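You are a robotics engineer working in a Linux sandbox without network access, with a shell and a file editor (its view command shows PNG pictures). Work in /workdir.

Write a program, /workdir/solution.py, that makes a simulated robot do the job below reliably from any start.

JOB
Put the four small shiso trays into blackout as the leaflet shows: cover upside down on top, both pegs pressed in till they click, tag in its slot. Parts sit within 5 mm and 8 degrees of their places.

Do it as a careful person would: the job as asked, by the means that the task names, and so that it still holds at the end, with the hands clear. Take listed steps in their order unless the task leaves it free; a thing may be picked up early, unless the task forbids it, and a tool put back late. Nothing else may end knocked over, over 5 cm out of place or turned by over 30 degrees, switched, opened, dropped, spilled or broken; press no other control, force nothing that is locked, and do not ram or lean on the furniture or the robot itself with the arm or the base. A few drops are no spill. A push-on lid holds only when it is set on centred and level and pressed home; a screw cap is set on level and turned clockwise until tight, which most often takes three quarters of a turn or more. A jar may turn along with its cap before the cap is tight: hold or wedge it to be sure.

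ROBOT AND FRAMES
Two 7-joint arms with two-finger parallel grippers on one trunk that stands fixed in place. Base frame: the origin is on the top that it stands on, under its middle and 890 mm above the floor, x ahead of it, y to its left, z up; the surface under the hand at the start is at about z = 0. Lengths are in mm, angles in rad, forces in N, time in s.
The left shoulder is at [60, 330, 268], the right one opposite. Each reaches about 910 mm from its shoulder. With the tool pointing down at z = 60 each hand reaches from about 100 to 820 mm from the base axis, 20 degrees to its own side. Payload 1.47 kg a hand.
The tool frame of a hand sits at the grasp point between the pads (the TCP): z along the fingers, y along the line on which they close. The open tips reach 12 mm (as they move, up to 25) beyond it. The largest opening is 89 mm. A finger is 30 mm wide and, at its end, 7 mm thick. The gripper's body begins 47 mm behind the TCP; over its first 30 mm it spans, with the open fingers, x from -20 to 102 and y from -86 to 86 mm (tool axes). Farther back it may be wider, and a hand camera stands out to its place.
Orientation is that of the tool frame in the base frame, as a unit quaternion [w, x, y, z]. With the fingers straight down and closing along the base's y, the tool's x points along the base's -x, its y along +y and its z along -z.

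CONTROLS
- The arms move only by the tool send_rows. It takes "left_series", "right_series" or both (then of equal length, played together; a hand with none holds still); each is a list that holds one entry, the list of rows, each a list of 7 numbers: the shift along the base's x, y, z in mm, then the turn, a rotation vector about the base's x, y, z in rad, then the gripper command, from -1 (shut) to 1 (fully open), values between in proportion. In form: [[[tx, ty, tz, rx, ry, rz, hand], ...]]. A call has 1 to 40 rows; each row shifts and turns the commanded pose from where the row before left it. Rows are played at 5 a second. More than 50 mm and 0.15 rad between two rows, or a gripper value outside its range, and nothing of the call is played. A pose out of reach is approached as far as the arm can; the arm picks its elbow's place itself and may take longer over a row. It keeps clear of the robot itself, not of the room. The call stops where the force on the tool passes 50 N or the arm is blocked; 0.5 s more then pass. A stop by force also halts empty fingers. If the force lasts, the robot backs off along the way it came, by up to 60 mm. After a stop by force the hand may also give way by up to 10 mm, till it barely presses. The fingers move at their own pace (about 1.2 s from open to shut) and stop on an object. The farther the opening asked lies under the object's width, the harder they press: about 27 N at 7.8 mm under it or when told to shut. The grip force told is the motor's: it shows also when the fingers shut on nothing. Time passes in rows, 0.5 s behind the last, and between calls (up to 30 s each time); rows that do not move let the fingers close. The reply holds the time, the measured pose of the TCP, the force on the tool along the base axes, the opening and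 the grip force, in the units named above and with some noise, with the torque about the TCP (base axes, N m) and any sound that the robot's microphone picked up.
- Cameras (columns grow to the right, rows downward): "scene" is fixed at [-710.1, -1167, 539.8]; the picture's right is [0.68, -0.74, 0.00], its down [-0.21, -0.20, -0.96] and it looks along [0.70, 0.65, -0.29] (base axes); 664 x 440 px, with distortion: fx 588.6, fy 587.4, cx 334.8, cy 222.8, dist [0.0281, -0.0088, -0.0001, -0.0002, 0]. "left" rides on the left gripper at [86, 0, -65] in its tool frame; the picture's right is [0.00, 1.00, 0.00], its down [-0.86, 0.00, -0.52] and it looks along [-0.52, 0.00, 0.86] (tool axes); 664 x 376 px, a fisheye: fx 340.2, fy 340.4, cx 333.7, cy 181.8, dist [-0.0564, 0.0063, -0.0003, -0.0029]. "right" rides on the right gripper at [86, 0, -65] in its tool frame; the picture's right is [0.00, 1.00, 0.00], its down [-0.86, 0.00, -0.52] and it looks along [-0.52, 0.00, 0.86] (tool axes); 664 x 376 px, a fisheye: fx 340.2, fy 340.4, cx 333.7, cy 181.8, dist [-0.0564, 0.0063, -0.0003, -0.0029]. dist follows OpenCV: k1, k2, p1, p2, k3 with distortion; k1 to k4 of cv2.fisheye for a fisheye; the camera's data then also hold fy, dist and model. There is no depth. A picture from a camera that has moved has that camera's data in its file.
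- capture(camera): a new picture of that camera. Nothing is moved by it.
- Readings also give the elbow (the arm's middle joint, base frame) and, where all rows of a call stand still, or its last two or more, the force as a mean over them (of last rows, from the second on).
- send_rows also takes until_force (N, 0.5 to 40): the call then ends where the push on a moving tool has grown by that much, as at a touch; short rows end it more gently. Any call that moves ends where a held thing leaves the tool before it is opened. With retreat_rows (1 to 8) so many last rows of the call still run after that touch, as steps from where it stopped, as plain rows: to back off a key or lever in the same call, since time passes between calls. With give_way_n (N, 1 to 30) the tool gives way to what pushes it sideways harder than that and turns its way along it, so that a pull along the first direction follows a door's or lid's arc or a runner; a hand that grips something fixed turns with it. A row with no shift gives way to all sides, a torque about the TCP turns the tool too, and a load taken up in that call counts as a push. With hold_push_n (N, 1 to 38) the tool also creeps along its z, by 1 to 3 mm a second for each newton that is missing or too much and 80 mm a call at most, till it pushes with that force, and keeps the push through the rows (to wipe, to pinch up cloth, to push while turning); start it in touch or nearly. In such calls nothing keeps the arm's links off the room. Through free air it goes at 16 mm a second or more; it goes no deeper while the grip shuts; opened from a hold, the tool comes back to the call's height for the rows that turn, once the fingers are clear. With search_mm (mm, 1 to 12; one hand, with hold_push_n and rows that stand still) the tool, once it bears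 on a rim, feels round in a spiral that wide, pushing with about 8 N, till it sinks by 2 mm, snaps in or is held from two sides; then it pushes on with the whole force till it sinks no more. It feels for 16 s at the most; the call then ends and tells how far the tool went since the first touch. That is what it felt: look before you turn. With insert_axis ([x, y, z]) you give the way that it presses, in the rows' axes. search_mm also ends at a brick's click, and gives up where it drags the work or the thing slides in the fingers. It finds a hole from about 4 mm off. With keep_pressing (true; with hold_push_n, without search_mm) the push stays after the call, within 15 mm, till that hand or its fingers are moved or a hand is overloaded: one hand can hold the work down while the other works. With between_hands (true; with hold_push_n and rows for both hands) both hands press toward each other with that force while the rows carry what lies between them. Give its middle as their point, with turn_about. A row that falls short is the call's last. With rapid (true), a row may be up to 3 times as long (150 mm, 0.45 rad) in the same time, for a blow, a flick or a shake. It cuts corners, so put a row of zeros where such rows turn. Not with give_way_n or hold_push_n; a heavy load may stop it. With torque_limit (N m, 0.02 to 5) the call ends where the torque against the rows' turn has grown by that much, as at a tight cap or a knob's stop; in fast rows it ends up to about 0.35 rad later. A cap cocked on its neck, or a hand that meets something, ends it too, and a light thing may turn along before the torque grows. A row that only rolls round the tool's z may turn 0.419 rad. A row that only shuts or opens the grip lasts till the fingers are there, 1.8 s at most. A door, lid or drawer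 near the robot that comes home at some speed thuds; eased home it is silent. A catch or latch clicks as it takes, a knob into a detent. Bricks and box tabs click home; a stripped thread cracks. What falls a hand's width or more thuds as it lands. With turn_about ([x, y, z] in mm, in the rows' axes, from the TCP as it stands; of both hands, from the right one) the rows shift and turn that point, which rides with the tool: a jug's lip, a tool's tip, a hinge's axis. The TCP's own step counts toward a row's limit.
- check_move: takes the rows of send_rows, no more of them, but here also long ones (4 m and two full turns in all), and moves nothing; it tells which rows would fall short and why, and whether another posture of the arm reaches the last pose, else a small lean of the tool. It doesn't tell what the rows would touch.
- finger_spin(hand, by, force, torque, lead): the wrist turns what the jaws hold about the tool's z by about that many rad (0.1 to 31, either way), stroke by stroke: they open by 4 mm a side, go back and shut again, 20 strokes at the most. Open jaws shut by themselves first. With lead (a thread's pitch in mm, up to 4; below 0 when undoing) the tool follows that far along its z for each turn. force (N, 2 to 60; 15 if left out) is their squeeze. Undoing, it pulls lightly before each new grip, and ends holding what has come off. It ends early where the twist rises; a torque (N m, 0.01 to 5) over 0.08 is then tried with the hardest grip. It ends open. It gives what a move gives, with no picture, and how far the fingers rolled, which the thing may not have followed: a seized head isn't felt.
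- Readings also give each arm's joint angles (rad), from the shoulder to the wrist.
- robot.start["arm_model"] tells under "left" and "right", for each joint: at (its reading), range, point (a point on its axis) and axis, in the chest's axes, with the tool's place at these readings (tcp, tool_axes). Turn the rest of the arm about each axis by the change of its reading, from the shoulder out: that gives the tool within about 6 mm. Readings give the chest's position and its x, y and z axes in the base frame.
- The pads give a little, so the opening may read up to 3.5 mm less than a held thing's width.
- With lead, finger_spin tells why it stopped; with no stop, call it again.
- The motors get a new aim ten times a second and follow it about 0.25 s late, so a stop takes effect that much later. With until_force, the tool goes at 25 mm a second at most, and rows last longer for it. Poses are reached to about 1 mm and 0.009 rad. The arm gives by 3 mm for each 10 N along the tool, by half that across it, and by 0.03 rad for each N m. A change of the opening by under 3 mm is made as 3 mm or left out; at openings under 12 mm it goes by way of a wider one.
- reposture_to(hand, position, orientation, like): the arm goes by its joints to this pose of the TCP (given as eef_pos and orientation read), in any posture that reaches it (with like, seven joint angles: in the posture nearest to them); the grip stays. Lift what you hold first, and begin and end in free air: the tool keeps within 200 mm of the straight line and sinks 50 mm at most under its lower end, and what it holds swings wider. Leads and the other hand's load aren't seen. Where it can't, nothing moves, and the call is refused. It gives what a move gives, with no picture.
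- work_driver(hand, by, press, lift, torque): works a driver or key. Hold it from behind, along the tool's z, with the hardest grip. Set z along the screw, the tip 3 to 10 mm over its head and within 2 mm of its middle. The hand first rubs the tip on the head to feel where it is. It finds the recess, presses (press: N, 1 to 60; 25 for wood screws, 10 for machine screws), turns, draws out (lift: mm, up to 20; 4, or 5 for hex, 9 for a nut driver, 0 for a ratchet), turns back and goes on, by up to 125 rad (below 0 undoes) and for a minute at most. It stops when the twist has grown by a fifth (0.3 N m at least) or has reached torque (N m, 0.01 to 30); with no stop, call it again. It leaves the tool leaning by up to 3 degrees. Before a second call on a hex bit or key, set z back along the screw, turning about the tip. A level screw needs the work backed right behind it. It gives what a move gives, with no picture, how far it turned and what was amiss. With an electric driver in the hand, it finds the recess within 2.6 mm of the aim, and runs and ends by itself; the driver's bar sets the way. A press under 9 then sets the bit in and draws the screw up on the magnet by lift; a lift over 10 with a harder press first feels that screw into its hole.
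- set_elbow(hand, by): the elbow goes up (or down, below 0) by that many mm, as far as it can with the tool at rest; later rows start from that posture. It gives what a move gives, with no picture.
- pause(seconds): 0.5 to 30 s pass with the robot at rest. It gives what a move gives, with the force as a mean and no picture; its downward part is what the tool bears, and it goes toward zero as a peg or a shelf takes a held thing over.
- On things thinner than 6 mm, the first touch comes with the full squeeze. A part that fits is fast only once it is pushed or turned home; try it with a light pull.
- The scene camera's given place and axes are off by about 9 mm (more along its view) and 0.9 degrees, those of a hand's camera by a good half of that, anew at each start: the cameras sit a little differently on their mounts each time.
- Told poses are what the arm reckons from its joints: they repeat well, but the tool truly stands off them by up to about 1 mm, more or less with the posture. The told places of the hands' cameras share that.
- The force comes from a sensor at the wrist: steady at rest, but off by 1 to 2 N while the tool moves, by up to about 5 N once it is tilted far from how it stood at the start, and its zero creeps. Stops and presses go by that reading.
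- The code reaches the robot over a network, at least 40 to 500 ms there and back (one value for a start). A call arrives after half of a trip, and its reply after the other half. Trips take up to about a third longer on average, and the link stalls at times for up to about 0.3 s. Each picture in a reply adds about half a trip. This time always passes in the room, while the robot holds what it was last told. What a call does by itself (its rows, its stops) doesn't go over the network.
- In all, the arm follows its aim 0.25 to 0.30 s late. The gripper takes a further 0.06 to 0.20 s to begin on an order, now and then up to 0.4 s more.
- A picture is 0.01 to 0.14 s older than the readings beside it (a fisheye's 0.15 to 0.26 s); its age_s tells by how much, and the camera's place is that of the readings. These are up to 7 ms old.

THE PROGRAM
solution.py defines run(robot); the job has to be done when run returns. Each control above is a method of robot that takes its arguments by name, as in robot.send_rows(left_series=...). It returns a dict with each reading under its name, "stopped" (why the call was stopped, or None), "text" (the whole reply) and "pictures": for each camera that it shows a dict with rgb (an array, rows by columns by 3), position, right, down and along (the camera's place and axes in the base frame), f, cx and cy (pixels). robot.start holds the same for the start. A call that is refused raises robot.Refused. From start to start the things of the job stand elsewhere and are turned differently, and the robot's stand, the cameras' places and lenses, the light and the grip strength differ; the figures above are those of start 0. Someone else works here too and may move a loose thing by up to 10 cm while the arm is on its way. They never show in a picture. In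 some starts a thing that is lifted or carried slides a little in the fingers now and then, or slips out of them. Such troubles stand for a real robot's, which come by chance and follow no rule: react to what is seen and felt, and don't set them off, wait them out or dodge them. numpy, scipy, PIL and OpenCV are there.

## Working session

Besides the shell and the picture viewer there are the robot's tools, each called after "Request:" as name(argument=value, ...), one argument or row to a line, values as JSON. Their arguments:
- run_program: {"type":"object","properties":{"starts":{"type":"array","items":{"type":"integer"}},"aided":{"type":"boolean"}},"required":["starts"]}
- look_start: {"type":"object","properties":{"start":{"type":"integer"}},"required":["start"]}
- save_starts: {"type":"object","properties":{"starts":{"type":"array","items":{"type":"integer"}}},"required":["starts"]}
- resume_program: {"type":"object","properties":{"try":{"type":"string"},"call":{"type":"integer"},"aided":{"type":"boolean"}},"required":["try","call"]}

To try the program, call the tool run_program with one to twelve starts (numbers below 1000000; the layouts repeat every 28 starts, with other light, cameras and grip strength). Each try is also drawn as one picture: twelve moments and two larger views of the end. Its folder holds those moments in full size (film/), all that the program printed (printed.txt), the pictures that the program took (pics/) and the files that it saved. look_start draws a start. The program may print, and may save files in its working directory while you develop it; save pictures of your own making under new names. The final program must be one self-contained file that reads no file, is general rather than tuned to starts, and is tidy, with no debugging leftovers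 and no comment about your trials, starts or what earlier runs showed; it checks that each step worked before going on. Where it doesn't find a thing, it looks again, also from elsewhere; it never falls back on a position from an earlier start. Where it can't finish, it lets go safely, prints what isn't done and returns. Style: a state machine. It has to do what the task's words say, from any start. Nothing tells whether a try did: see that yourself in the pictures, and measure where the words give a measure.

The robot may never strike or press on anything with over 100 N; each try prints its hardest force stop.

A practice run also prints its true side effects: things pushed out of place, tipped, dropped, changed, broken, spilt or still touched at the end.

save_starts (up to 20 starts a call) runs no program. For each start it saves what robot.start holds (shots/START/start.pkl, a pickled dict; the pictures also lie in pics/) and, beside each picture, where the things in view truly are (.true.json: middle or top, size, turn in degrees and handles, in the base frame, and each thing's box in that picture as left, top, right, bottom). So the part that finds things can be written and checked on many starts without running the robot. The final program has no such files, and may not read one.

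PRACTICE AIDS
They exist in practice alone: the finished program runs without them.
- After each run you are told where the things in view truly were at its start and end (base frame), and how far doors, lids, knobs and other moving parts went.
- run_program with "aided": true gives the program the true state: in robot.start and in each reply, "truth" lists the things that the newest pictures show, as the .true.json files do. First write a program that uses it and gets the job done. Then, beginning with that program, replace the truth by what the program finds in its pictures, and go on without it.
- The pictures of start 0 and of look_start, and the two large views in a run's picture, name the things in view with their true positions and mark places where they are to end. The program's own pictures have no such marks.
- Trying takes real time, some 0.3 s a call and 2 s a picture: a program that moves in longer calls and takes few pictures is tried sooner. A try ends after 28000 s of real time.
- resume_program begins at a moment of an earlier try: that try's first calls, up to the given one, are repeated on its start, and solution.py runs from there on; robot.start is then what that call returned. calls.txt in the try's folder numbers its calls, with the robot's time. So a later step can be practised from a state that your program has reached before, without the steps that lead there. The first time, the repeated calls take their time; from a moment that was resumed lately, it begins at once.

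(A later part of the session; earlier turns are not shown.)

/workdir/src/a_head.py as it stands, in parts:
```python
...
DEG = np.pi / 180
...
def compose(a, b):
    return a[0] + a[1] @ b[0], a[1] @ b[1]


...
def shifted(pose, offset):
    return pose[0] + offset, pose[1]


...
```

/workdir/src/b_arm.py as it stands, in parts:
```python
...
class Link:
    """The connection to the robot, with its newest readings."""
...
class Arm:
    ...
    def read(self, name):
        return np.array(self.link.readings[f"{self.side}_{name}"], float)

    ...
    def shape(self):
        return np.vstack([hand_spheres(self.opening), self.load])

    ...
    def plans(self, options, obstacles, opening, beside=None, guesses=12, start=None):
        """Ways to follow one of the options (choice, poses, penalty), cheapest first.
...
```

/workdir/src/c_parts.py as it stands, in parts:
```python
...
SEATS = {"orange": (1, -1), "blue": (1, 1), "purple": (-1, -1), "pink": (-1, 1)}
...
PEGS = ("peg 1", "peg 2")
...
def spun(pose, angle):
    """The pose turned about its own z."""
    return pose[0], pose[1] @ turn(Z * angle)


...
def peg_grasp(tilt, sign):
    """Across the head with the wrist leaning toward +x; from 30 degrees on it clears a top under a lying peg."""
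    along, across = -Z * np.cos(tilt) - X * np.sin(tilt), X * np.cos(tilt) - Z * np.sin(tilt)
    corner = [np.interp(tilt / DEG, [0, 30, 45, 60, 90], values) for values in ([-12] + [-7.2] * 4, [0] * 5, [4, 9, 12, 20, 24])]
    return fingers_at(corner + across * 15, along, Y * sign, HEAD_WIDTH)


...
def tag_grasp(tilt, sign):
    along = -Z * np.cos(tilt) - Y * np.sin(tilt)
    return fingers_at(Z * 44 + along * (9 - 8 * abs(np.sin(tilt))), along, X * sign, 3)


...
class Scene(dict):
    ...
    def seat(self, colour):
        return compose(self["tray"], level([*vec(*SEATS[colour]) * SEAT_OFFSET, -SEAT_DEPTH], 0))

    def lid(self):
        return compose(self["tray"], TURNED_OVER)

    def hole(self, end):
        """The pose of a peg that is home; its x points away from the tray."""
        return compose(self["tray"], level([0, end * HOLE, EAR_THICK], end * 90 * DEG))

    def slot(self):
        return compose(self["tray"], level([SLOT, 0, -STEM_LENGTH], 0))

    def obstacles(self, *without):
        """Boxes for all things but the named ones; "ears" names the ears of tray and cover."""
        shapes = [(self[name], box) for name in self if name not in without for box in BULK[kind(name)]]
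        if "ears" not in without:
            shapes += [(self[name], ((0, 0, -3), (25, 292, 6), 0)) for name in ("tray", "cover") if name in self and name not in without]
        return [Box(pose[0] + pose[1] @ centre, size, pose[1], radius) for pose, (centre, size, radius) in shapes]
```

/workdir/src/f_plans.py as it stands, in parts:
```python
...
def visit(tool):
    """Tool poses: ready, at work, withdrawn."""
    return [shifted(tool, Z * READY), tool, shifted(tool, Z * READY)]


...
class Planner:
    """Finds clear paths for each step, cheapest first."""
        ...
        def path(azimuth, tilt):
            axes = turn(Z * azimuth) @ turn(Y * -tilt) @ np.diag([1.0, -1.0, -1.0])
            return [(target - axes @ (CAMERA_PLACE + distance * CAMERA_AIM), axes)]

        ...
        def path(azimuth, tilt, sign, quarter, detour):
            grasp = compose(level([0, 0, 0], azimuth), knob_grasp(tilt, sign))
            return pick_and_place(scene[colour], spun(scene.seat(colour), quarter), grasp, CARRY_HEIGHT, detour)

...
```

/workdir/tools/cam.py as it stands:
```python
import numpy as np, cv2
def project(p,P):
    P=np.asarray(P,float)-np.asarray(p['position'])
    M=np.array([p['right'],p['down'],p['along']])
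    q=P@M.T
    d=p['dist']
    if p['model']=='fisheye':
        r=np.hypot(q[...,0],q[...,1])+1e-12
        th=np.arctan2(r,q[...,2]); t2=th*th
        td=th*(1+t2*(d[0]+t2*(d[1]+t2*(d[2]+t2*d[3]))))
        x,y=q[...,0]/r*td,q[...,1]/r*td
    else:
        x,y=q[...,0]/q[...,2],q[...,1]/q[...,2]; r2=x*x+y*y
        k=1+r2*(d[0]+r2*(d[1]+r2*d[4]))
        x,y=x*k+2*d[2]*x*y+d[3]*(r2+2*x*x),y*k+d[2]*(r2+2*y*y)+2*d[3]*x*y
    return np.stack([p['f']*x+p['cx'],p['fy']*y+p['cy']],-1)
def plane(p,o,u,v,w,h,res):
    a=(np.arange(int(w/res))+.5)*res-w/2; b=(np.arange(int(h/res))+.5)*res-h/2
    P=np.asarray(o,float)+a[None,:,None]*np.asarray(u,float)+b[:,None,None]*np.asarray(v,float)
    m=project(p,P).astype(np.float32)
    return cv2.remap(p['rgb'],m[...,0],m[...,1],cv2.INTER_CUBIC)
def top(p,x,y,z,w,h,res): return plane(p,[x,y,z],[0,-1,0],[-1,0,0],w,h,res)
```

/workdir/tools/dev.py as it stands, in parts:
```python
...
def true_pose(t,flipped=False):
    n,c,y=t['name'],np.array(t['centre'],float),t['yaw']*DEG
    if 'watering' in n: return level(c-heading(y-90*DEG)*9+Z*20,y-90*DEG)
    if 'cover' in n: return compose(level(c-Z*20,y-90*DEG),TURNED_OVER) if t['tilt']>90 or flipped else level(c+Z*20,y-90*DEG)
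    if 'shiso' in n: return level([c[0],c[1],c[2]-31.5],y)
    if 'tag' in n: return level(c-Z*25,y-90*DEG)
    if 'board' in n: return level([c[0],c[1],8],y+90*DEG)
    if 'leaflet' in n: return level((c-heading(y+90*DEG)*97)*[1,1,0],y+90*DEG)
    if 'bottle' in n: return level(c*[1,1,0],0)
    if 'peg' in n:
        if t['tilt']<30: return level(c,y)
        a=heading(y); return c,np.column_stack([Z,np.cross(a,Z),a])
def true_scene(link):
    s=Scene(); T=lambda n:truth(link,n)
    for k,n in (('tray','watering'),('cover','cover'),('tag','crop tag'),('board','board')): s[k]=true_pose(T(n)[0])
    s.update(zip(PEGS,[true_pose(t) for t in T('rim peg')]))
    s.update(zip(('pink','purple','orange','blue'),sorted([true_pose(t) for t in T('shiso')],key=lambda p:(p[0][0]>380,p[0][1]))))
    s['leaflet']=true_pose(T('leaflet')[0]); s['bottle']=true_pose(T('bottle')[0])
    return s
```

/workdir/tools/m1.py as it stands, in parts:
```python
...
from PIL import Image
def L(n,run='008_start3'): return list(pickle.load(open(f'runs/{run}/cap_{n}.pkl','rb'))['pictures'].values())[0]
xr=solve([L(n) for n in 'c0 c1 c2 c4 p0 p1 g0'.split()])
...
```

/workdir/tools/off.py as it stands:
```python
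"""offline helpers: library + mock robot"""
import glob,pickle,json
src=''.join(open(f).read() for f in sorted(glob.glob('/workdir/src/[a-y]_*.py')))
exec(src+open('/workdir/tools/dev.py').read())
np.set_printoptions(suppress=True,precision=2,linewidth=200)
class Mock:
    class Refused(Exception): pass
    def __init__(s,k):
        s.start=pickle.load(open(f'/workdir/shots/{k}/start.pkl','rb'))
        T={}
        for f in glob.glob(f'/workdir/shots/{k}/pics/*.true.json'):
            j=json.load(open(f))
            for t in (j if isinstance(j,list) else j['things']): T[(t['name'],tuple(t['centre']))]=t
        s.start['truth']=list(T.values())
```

View /workdir/view/a.png

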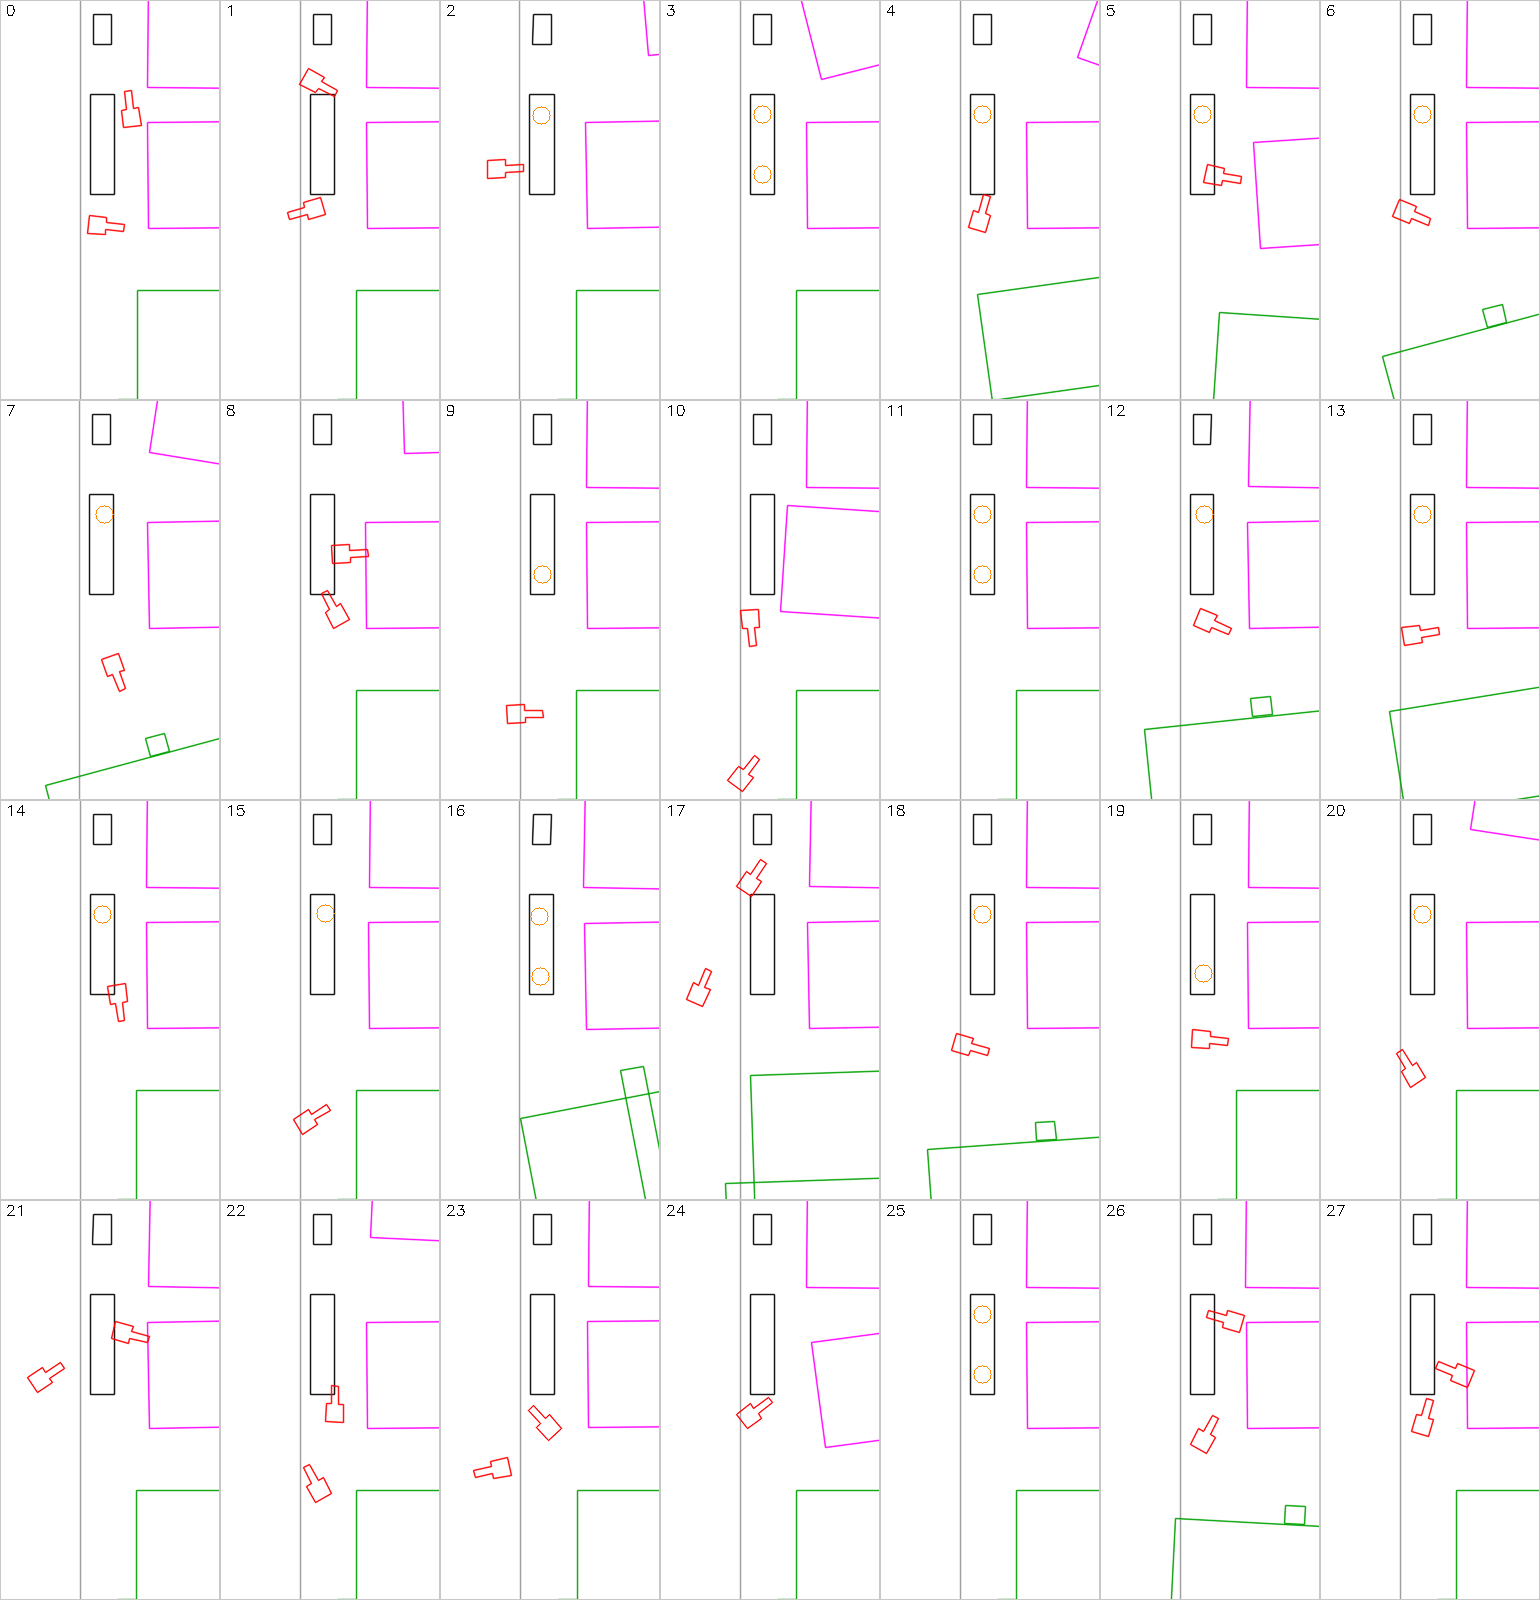

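```bash
cd /workdir; ls runs/004*/ runs/005*/ runs/008* | head -80; cat > /tmp/l4.py <<'E'
import sys; sys.path.insert(0,'tools')
from cam import *
import pickle,glob,json
ims=[]
for k in range(28):
    st=pickle.load(open(f'shots/{k}/start.pkl','rb'))
    T={}
    for f in glob.glob(f'shots/{k}/pics/*.true.json'):
        for t in json.load(open(f))['things']: T[(t['name'],tuple(t['centre']))]=t
    for t in T.values():
        if t['name']=='rim peg' and t['tilt']>45:
            c=np.array(t['centre']); best=None
            for cam,p in st['pictures'].items():
                uv=project(p,c); d=np.linalg.norm(c-p['position'])/p['f']
                if 5<uv[0]<660 and 5<uv[1]<p['rgb'].shape[0]-5 and (best is None or d<best[0]): best=(d,p)
            if best and best[0]<1.5:
                im=top(best[1],c[0],c[1],c[2],100,100,.5); cv2.putText(im,f"{k} {t['yaw']}",(3,14),0,.5,(255,0,0)); 
                a=np.radians(t['yaw']); cv2.line(im,(100,100),(int(100-80*np.sin(a)),int(100-80*np.cos(a))),(255,0,0),1); ims.append(im)
while len(ims)%8: ims.append(ims[0]*0)
cv2.imwrite('view/a.png',np.vstack([np.hstack(ims[i:i+8]) for i in range(0,len(ims),8)])[...,::-1])
E
python3 /tmp/l4.py
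```

```text
runs/004_start0/:
calls.txt
cap_1.pkl
cap_10.pkl
cap_11.pkl
cap_12.pkl
cap_13.pkl
cap_14.pkl
cap_2.pkl
cap_3.pkl
cap_4.pkl
cap_5.pkl
cap_6.pkl
cap_7.pkl
cap_8.pkl
cap_9.pkl
film
film.png
pics
printed.txt
solution.py

runs/005_start0/:
calls.txt
cap_1.pkl
cap_10.pkl
cap_11.pkl
cap_12.pkl
cap_13.pkl
cap_14.pkl
cap_15.pkl
cap_16.pkl
cap_17.pkl
cap_18.pkl
cap_2.pkl
cap_3.pkl
cap_4.pkl
cap_5.pkl
cap_6.pkl
cap_7.pkl
cap_8.pkl
cap_9.pkl
film
film.png
pics
pose_1.pkl
pose_10.pkl
pose_11.pkl
pose_12.pkl
pose_13.pkl
pose_14.pkl
pose_15.pkl
pose_16.pkl
pose_17.pkl
pose_18.pkl
pose_2.pkl
pose_3.pkl
pose_4.pkl
pose_5.pkl
pose_6.pkl
pose_7.pkl
pose_8.pkl
pose_9.pkl
printed.txt
solution.py

runs/008_start3:
calls.txt
cap_c0.pkl
cap_c1.pkl
cap_c2.pkl
cap_c4.pkl
cap_g0.pkl
cap_p0.pkl
cap_p1.pkl
cap_t0.pkl
cap_t1.pkl
cap_t2.pkl
cap_t3.pkl
film
```

View /workdir/view/a.png

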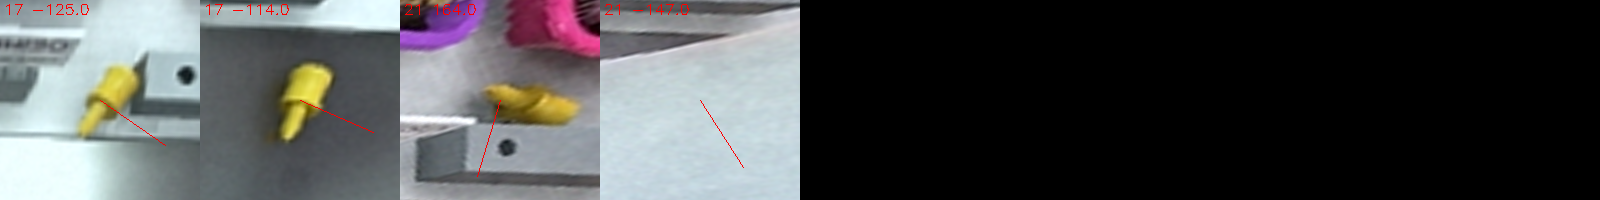

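```bash
cd /workdir; sed -i 's/a=heading(y); return c,np.column_stack/a=heading(y+90*DEG); return c,np.column_stack/' tools/dev.py; python3 /tmp/l3.py; export OMP_NUM_THREADS=1; (timeout 550 python3 /tmp/t5.py s $(seq 0 2 27) > /tmp/o1.txt 2>&1 & timeout 550 python3 /tmp/t5.py s $(seq 1 2 27) > /tmp/o2.txt 2>&1; wait); sort -n /tmp/o1.txt /tmp/o2.txt
```

```text
0 L:r4.5k4s0/l2.9k4s0 L:r2.1k1s0/r1.7k3s0 press r0.6 l0.3 tag r2.7k0s0 t 3
1 L:~NONE/~NONE L:~NONE/~NONE press r0.5 l0.3 tag r2.7k0s0 t 14
2 S:r1.1k0s0/r0.8k1s0 L:~NONE/~NONE press r0.5 r0.3 tag r3.4k1s0 t 10
3 S:r1.0k0s0/r0.7k1s0 S:r0.9k0s0/r0.8k1s0 press r0.5 r0.3 tag l2.6k1s180 t 6
4 S:r1.9k0s-40/r1.3k0s0 L:~NONE/~NONE press r0.3 l0.3 tag NONE t 11
5 S:r0.8k1s0/r1.4k0s0 L:~NONE/~NONE press l0.3 r1.0 tag r1.8k0s0 t 10
6 S:l1.5k1s0/r1.2k0s-20 L:l2.3k3s-20/~NONE press l0.4 r0.3 tag NONE t 17
7 S:l3.7k3s40/l3.8k2s0 L:~r2.5k1s0/~r3.1k1s0 press r0.3 l0.3 tag l4.6k1s180 t 7
8 L:~NONE/~NONE L:~NONE/~NONE press r0.6 r0.3 tag r2.5k1s180 t 14
9 S:r1.2k0s0/l1.0k0s0 L:~NONE/~NONE press r0.5 r0.3 tag l2.9k1s180 t 10
10 L:~r3.0k1s0/~r3.1k1s0 L:~r5.5k1s0/~r4.7k1s0 press r0.5 r0.3 tag r2.8k0s180 t 5
11 S:r1.0k0s0/r0.7k1s0 S:r0.9k0s0/r0.8k1s0 press r0.5 r0.3 tag l2.6k1s180 t 5
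12 S:l1.7k1s0/r1.0k0s0 L:r4.7k5s-20/~r3.1k1s0 press l0.3 r0.2 tag NONE t 5
13 S:r1.2k0s0/l2.9k0s-20 L:~NONE/~r2.2k1s0 press r0.3 l1.2 tag r2.6k0s0 t 17
14 S:r0.9k0s0/r0.9k1s0 L:~NONE/~NONE press r0.5 l0.3 tag r2.8k1s0 t 9
15 S:r1.6k0s20/r1.0k1s0 L:~NONE/~NONE press r0.6 l0.3 tag r3.4k1s180 t 10
16 S:r1.0k1s0/r1.3k0s0 S:r0.9k1s0/r1.4k0s0 press r0.3 r0.7 tag r1.9k1s180 t 6
17 L:~NONE/~NONE L:~NONE/~l3.1k3s0 press l0.2 l3.5 tag l1.8k1s0 t 15
18 S:l1.5k1s0/r1.2k1s20 L:~r2.2k1s0/~r2.6k1s0 press l0.4 r0.2 tag NONE t 5
19 L:~NONE/~NONE S:l1.8k0s0/l2.1k0s0 press r0.3 l0.6 tag l2.6k0s180 t 8
20 S:r0.9k0s0/r0.8k1s0 L:r2.3k3s0/l2.3k3s0 press r0.3 l0.3 tag NONE t 4
21 L:~NONE/~NONE L:r3.1k5s0/r3.4k5s0 press r0.7 l0.3 tag l2.8k0s0 t 9
22 L:~r3.1k0s0/~r3.1k0s0 L:~NONE/~NONE press r0.5 l0.3 tag l2.7k1s180 t 10
23 L:~r3.0k0s0/~l3.1k1s0 L:~NONE/~NONE press r0.3 l0.3 tag NONE t 11
24 L:~NONE/~NONE L:r2.4k3s0/l2.0k2s0 press r0.5 l0.3 tag l2.5k1s180 t 9
25 S:l1.6k1s0/l1.9k0s0 S:l1.8k1s0/l1.8k0s0 press r0.3 l0.5 tag l2.7k0s180 t 4
26 L:l2.6k3s0/~NONE L:~NONE/~NONE press l0.4 r0.3 tag r1.9k1s0 t 21
27 L:~NONE/~NONE L:~NONE/~NONE press r0.4 l0.3 tag r3.0k0s180 t 17
```

View /workdir/view/a.png

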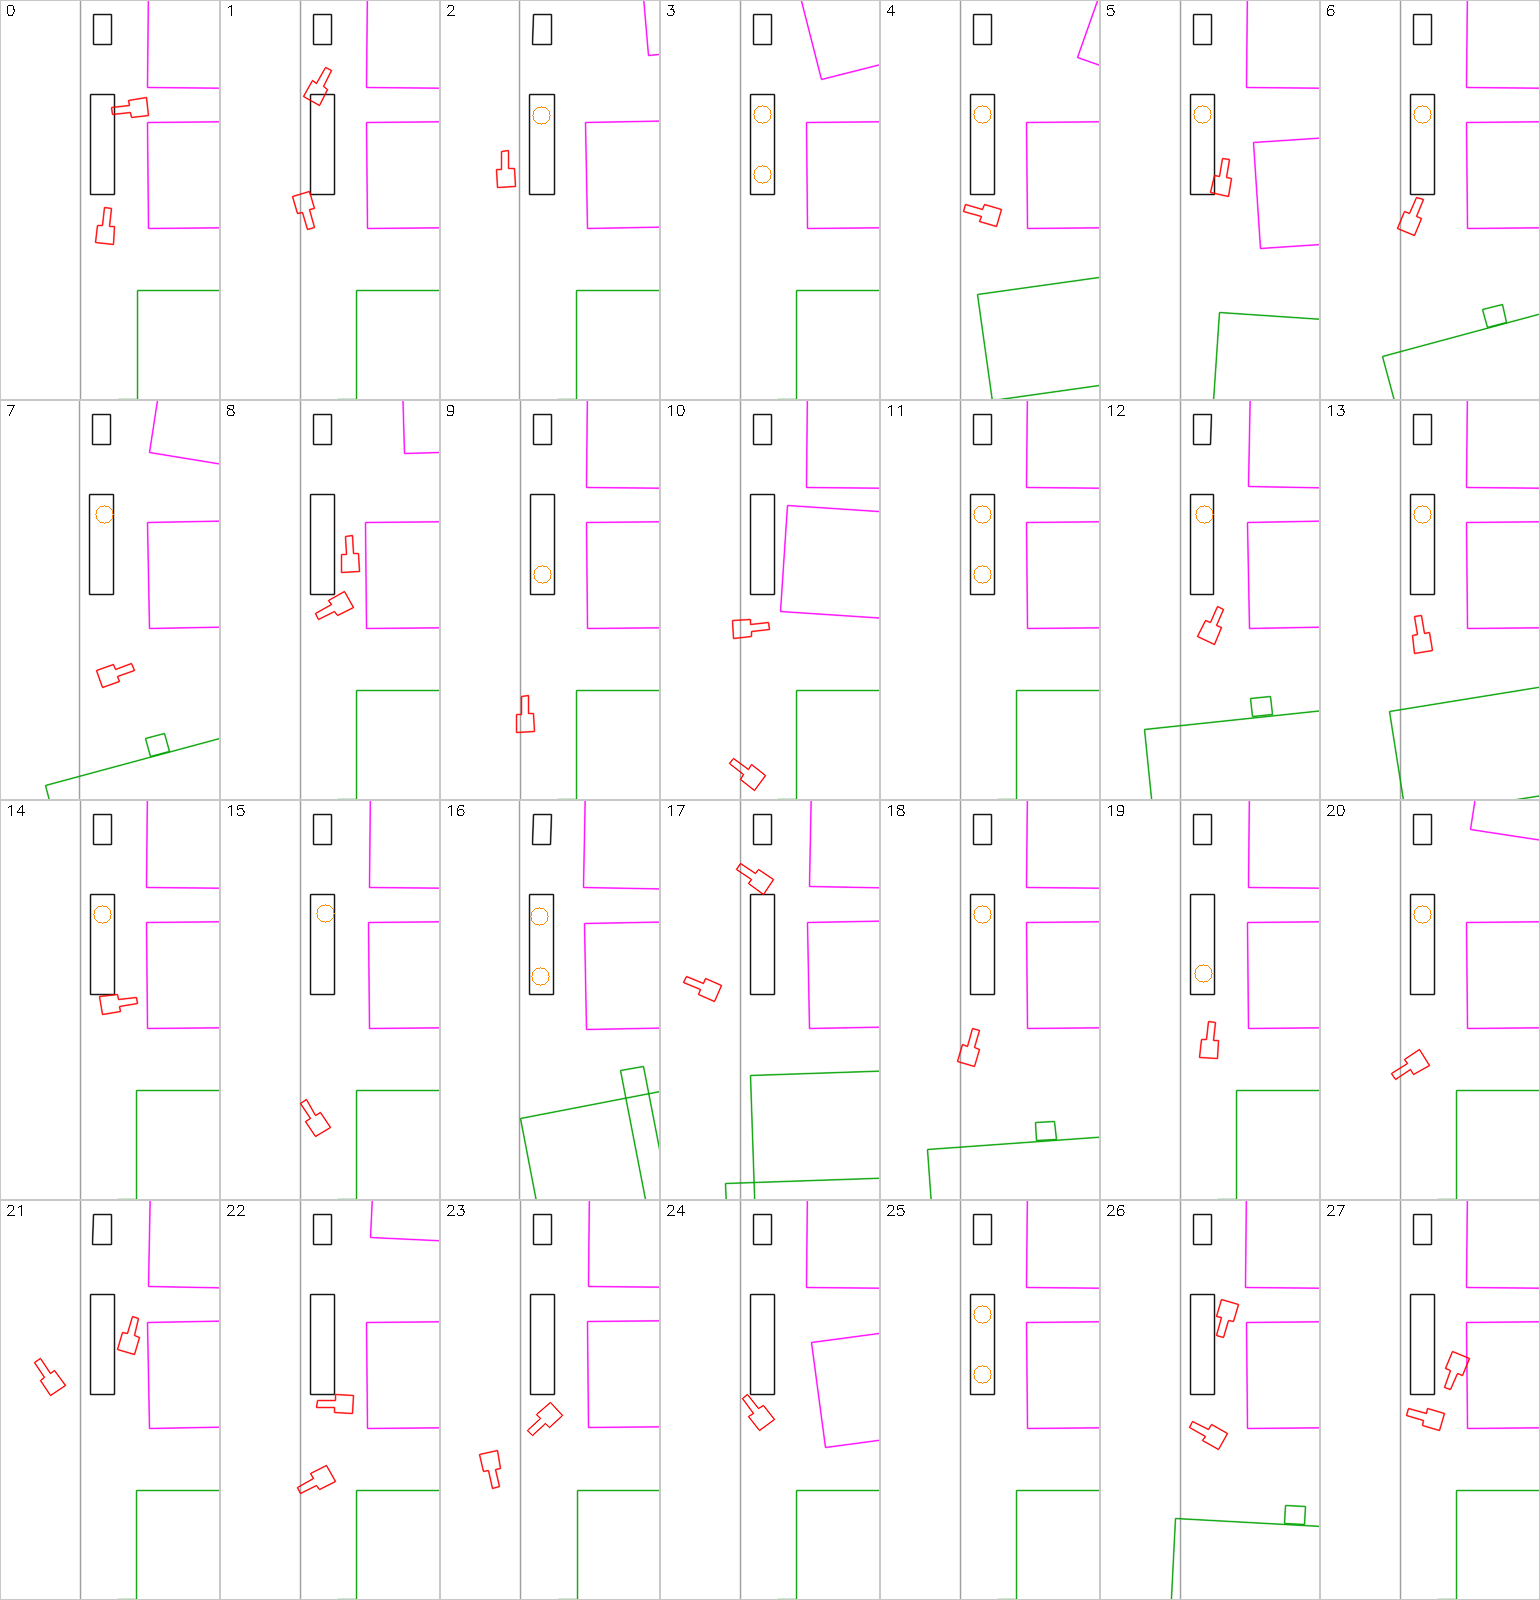

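```bash
cd /workdir; cat > /tmp/t6.py <<'E'
exec(open('/workdir/tools/off.py').read())
import sys
for k in map(int,sys.argv[1:]):
    link=Link(Mock(k)); s=true_scene(link); P=Planner(link,s)
    for a in link.arms.values(): link.readings=dict(link.readings,**{a.side+'_joint angles':PARKED})
    for col in SEATS: s[col]=s.seat(col)
    s['cover']=s.lid()
    print('==',k)
    for e in (1,-1):
        for a in P.arms:
            o=[((t,sg,sw),visit(compose(spun(shifted(s.hole(e),Z*PEG_PROUD),sw*DEG),peg_grasp(t*DEG,sg))),0) for t in (32,45) for sg in (1,-1) for sw in range(-100,101,20)]
            ps=a.plans(o,s.obstacles('ears',*PEGS),29,guesses=16); b={}
            for p in ps: b.setdefault(p.choice,round(p.cost,1))
            print(' hole',s.hole(e)[0][:2],a.side,len(b),list(b.items())[:4])
    s.update(zip(PEGS,[s.hole(1),s.hole(-1)]))
    for nm,pose in (('pick',s['tag']),('place',s.slot())):
        for a in P.arms:
            o=[((t,sg,h),visit(compose(spun(pose,h*np.pi),tag_grasp(t*DEG,sg))),0) for t in (0,20,35,50,62,72) for sg in (1,-1) for h in (0,1)]
            ps=a.plans(o,s.obstacles('ears','tag'),20,guesses=24); b={}
            for p in ps: b.setdefault(p.choice,round(p.cost,1))
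            print(' tag',nm,a.side,sorted(b.items()))
E
python3 /tmp/t6.py 4 6 13 17 20 26 | sed 's/np.float64//g'
```

```text
== 4
 hole [449.44 -47.44] left 0 []
 hole [449.44 -47.44] right 0 []
 hole [184.05 -84.74] left 10 [((45, -1, 0), (0.5)), ((32, -1, 0), (0.5)), ((32, 1, 0), (0.6)), ((32, 1, -20), (0.6))]
 hole [184.05 -84.74] right 12 [((32, 1, -40), (0.7)), ((32, -1, -60), (0.8)), ((32, 1, -20), (0.9)), ((32, 1, -60), (1.1))]
 tag pick left [((35, -1, 0), (2.1)), ((35, 1, 0), (2.1)), ((50, -1, 0), (1.2)), ((62, -1, 0), (2.6))]
 tag pick right [((35, -1, 0), (0.6)), ((35, 1, 0), (0.8)), ((50, -1, 0), (0.8)), ((62, -1, 0), (1.4))]
 tag place left [((0, -1, 0), (1.7)), ((0, -1, 1), (1.6)), ((0, 1, 0), (1.6)), ((0, 1, 1), (1.6))]
 tag place right [((0, -1, 0), (1.4)), ((0, -1, 1), (1.4)), ((0, 1, 0), (1.4)), ((0, 1, 1), (1.4))]
== 6
 hole [ 163.9  -145.38] left 5 [((45, -1, -20), (0.5)), ((32, 1, -40), (0.6)), ((45, 1, -20), (0.7)), ((32, -1, -20), (0.8))]
 hole [ 163.9  -145.38] right 6 [((32, 1, -60), (1.1)), ((45, 1, -20), (1.2)), ((45, -1, -20), (1.4)), ((32, 1, -40), (1.5))]
 hole [422.76 -76.01] left 1 [((32, 1, 60), (0.9))]
 hole [422.76 -76.01] right 1 [((32, 1, 60), (1.2))]
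 tag pick left [((35, -1, 0), (2.1)), ((35, 1, 0), (2.0)), ((50, -1, 0), (1.1)), ((62, -1, 0), (1.5))]
 tag pick right [((35, -1, 0), (0.6)), ((35, 1, 0), (0.8)), ((50, -1, 0), (0.7)), ((62, -1, 0), (1.1))]
 tag place left [((0, -1, 0), (1.4)), ((0, -1, 1), (1.3)), ((0, 1, 0), (1.3)), ((0, 1, 1), (1.4))]
 tag place right [((0, -1, 0), (1.4)), ((0, -1, 1), (1.3)), ((0, 1, 0), (1.3)), ((0, 1, 1), (1.4))]
== 13
 hole [ 422.94 -159.15] left 1 [((32, 1, 60), (1.0))]
 hole [ 422.94 -159.15] right 1 [((32, 1, 60), (1.6))]
 hole [ 158.24 -201.07] left 4 [((32, -1, -60), (1.1)), ((32, 1, -60), (1.1)), ((45, -1, -60), (1.4)), ((45, 1, -60), (1.6))]
 hole [ 158.24 -201.07] right 8 [((45, -1, -40), (1.1)), ((45, -1, -60), (1.2)), ((45, 1, -40), (1.3)), ((32, -1, -60), (1.4))]
 tag pick left [((0, -1, 0), (1.8)), ((0, 1, 0), (1.6)), ((20, -1, 0), (1.2)), ((20, 1, 0), (0.9)), ((35, -1, 0), (0.9)), ((35, 1, 0), (0.3)), ((62, -1, 0), (1.6))]
 tag pick right [((0, -1, 0), (0.6)), ((0, -1, 1), (1.3)), ((0, 1, 0), (1.3)), ((0, 1, 1), (0.6)), ((20, -1, 0), (0.4)), ((20, -1, 1), (2.3)), ((20, 1, 0), (0.7)), ((35, -1, 0), (0.8)), ((35, 1, 0), (1.0)), ((50, -1, 0), (0.6)), ((62, -1, 0), (1.4))]
 tag place left [((0, -1, 0), (2.1)), ((0, -1, 1), (2.2)), ((0, 1, 0), (2.2)), ((0, 1, 1), (2.1))]
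 tag place right [((0, -1, 0), (2.4)), ((0, -1, 1), (2.0)), ((0, 1, 0), (2.0)), ((0, 1, 1), (2.2))]
== 17
 hole [419.82 270.34] left 0 []
 hole [419.82 270.34] right 0 []
 hole [151.86 265.66] left 0 []
 hole [151.86 265.66] right 0 []
 tag pick left [((0, -1, 1), (0.4)), ((0, 1, 0), (0.5)), ((20, -1, 0), (1.2)), ((20, 1, 0), (1.1)), ((35, -1, 0), (2.1)), ((35, 1, 0), (2.9))]
 tag pick right []
 tag place left [((0, -1, 0), (1.4)), ((0, -1, 1), (1.4)), ((0, 1, 0), (1.4)), ((0, 1, 1), (1.4))]
 tag place right [((0, -1, 0), (1.3)), ((0, -1, 1), (1.4)), ((0, 1, 0), (1.4)), ((0, 1, 1), (1.6))]
== 20
 hole [ 340. -214.] left 4 [((32, -1, -40), (1.2)), ((32, -1, -60), (1.3)), ((32, 1, -40), (1.4)), ((32, 1, -60), (1.4))]
 hole [ 340. -214.] right 19 [((45, 1, 40), (0.4)), ((32, -1, 40), (0.4)), ((32, 1, 20), (0.4)), ((45, -1, 40), (0.4))]
 hole [340.  54.] left 25 [((32, 1, -40), (0.4)), ((45, 1, -40), (0.5)), ((32, 1, -20), (0.5)), ((32, -1, -40), (0.5))]
 hole [340.  54.] right 25 [((32, -1, 20), (0.5)), ((32, -1, 40), (0.5)), ((32, -1, 0), (0.6)), ((32, 1, 40), (0.6))]
 tag pick left [((35, -1, 0), (2.3)), ((35, 1, 0), (2.0)), ((50, -1, 0), (1.2)), ((62, -1, 0), (1.8))]
 tag pick right [((35, -1, 0), (0.6)), ((35, 1, 0), (0.8)), ((50, -1, 0), (0.7)), ((62, -1, 0), (1.4))]
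 tag place left [((0, -1, 0), (2.0)), ((0, -1, 1), (1.3)), ((0, 1, 0), (1.3)), ((0, 1, 1), (2.0))]
 tag place right [((0, -1, 0), (1.5)), ((0, -1, 1), (1.8)), ((0, 1, 0), (1.8)), ((0, 1, 1), (1.5))]
== 26
 hole [ 138.71 -151.97] left 7 [((32, -1, -20), (0.5)), ((32, 1, -20), (0.6)), ((32, 1, -40), (0.7)), ((32, 1, -60), (1.3))]
 hole [ 138.71 -151.97] right 8 [((45, 1, 0), (1.0)), ((32, 1, -60), (1.1)), ((32, -1, -20), (1.1)), ((32, 1, -20), (1.4))]
 hole [ 406.35 -166.  ] left 1 [((32, 1, 60), (1.1))]
 hole [ 406.35 -166.  ] right 2 [((32, 1, -60), (0.8)), ((32, 1, 60), (1.2))]
 tag pick left [((20, -1, 0), (1.8)), ((20, 1, 0), (2.0)), ((35, -1, 0), (1.2)), ((35, 1, 0), (0.8)), ((50, -1, 0), (1.0)), ((62, -1, 0), (2.2))]
 tag pick right [((0, -1, 0), (0.6)), ((0, -1, 1), (2.4)), ((0, 1, 0), (1.4)), ((0, 1, 1), (0.5)), ((20, -1, 0), (0.6)), ((20, 1, 0), (1.5)), ((35, -1, 0), (0.5)), ((35, 1, 0), (1.0)), ((50, -1, 0), (0.7)), ((62, -1, 0), (1.3))]
 tag place left [((0, -1, 0), (1.4)), ((0, -1, 1), (1.3)), ((0, 1, 0), (1.3)), ((0, 1, 1), (1.4))]
 tag place right [((0, -1, 0), (1.4)), ((0, -1, 1), (1.5)), ((0, 1, 0), (1.3)), ((0, 1, 1), (1.4))]
```

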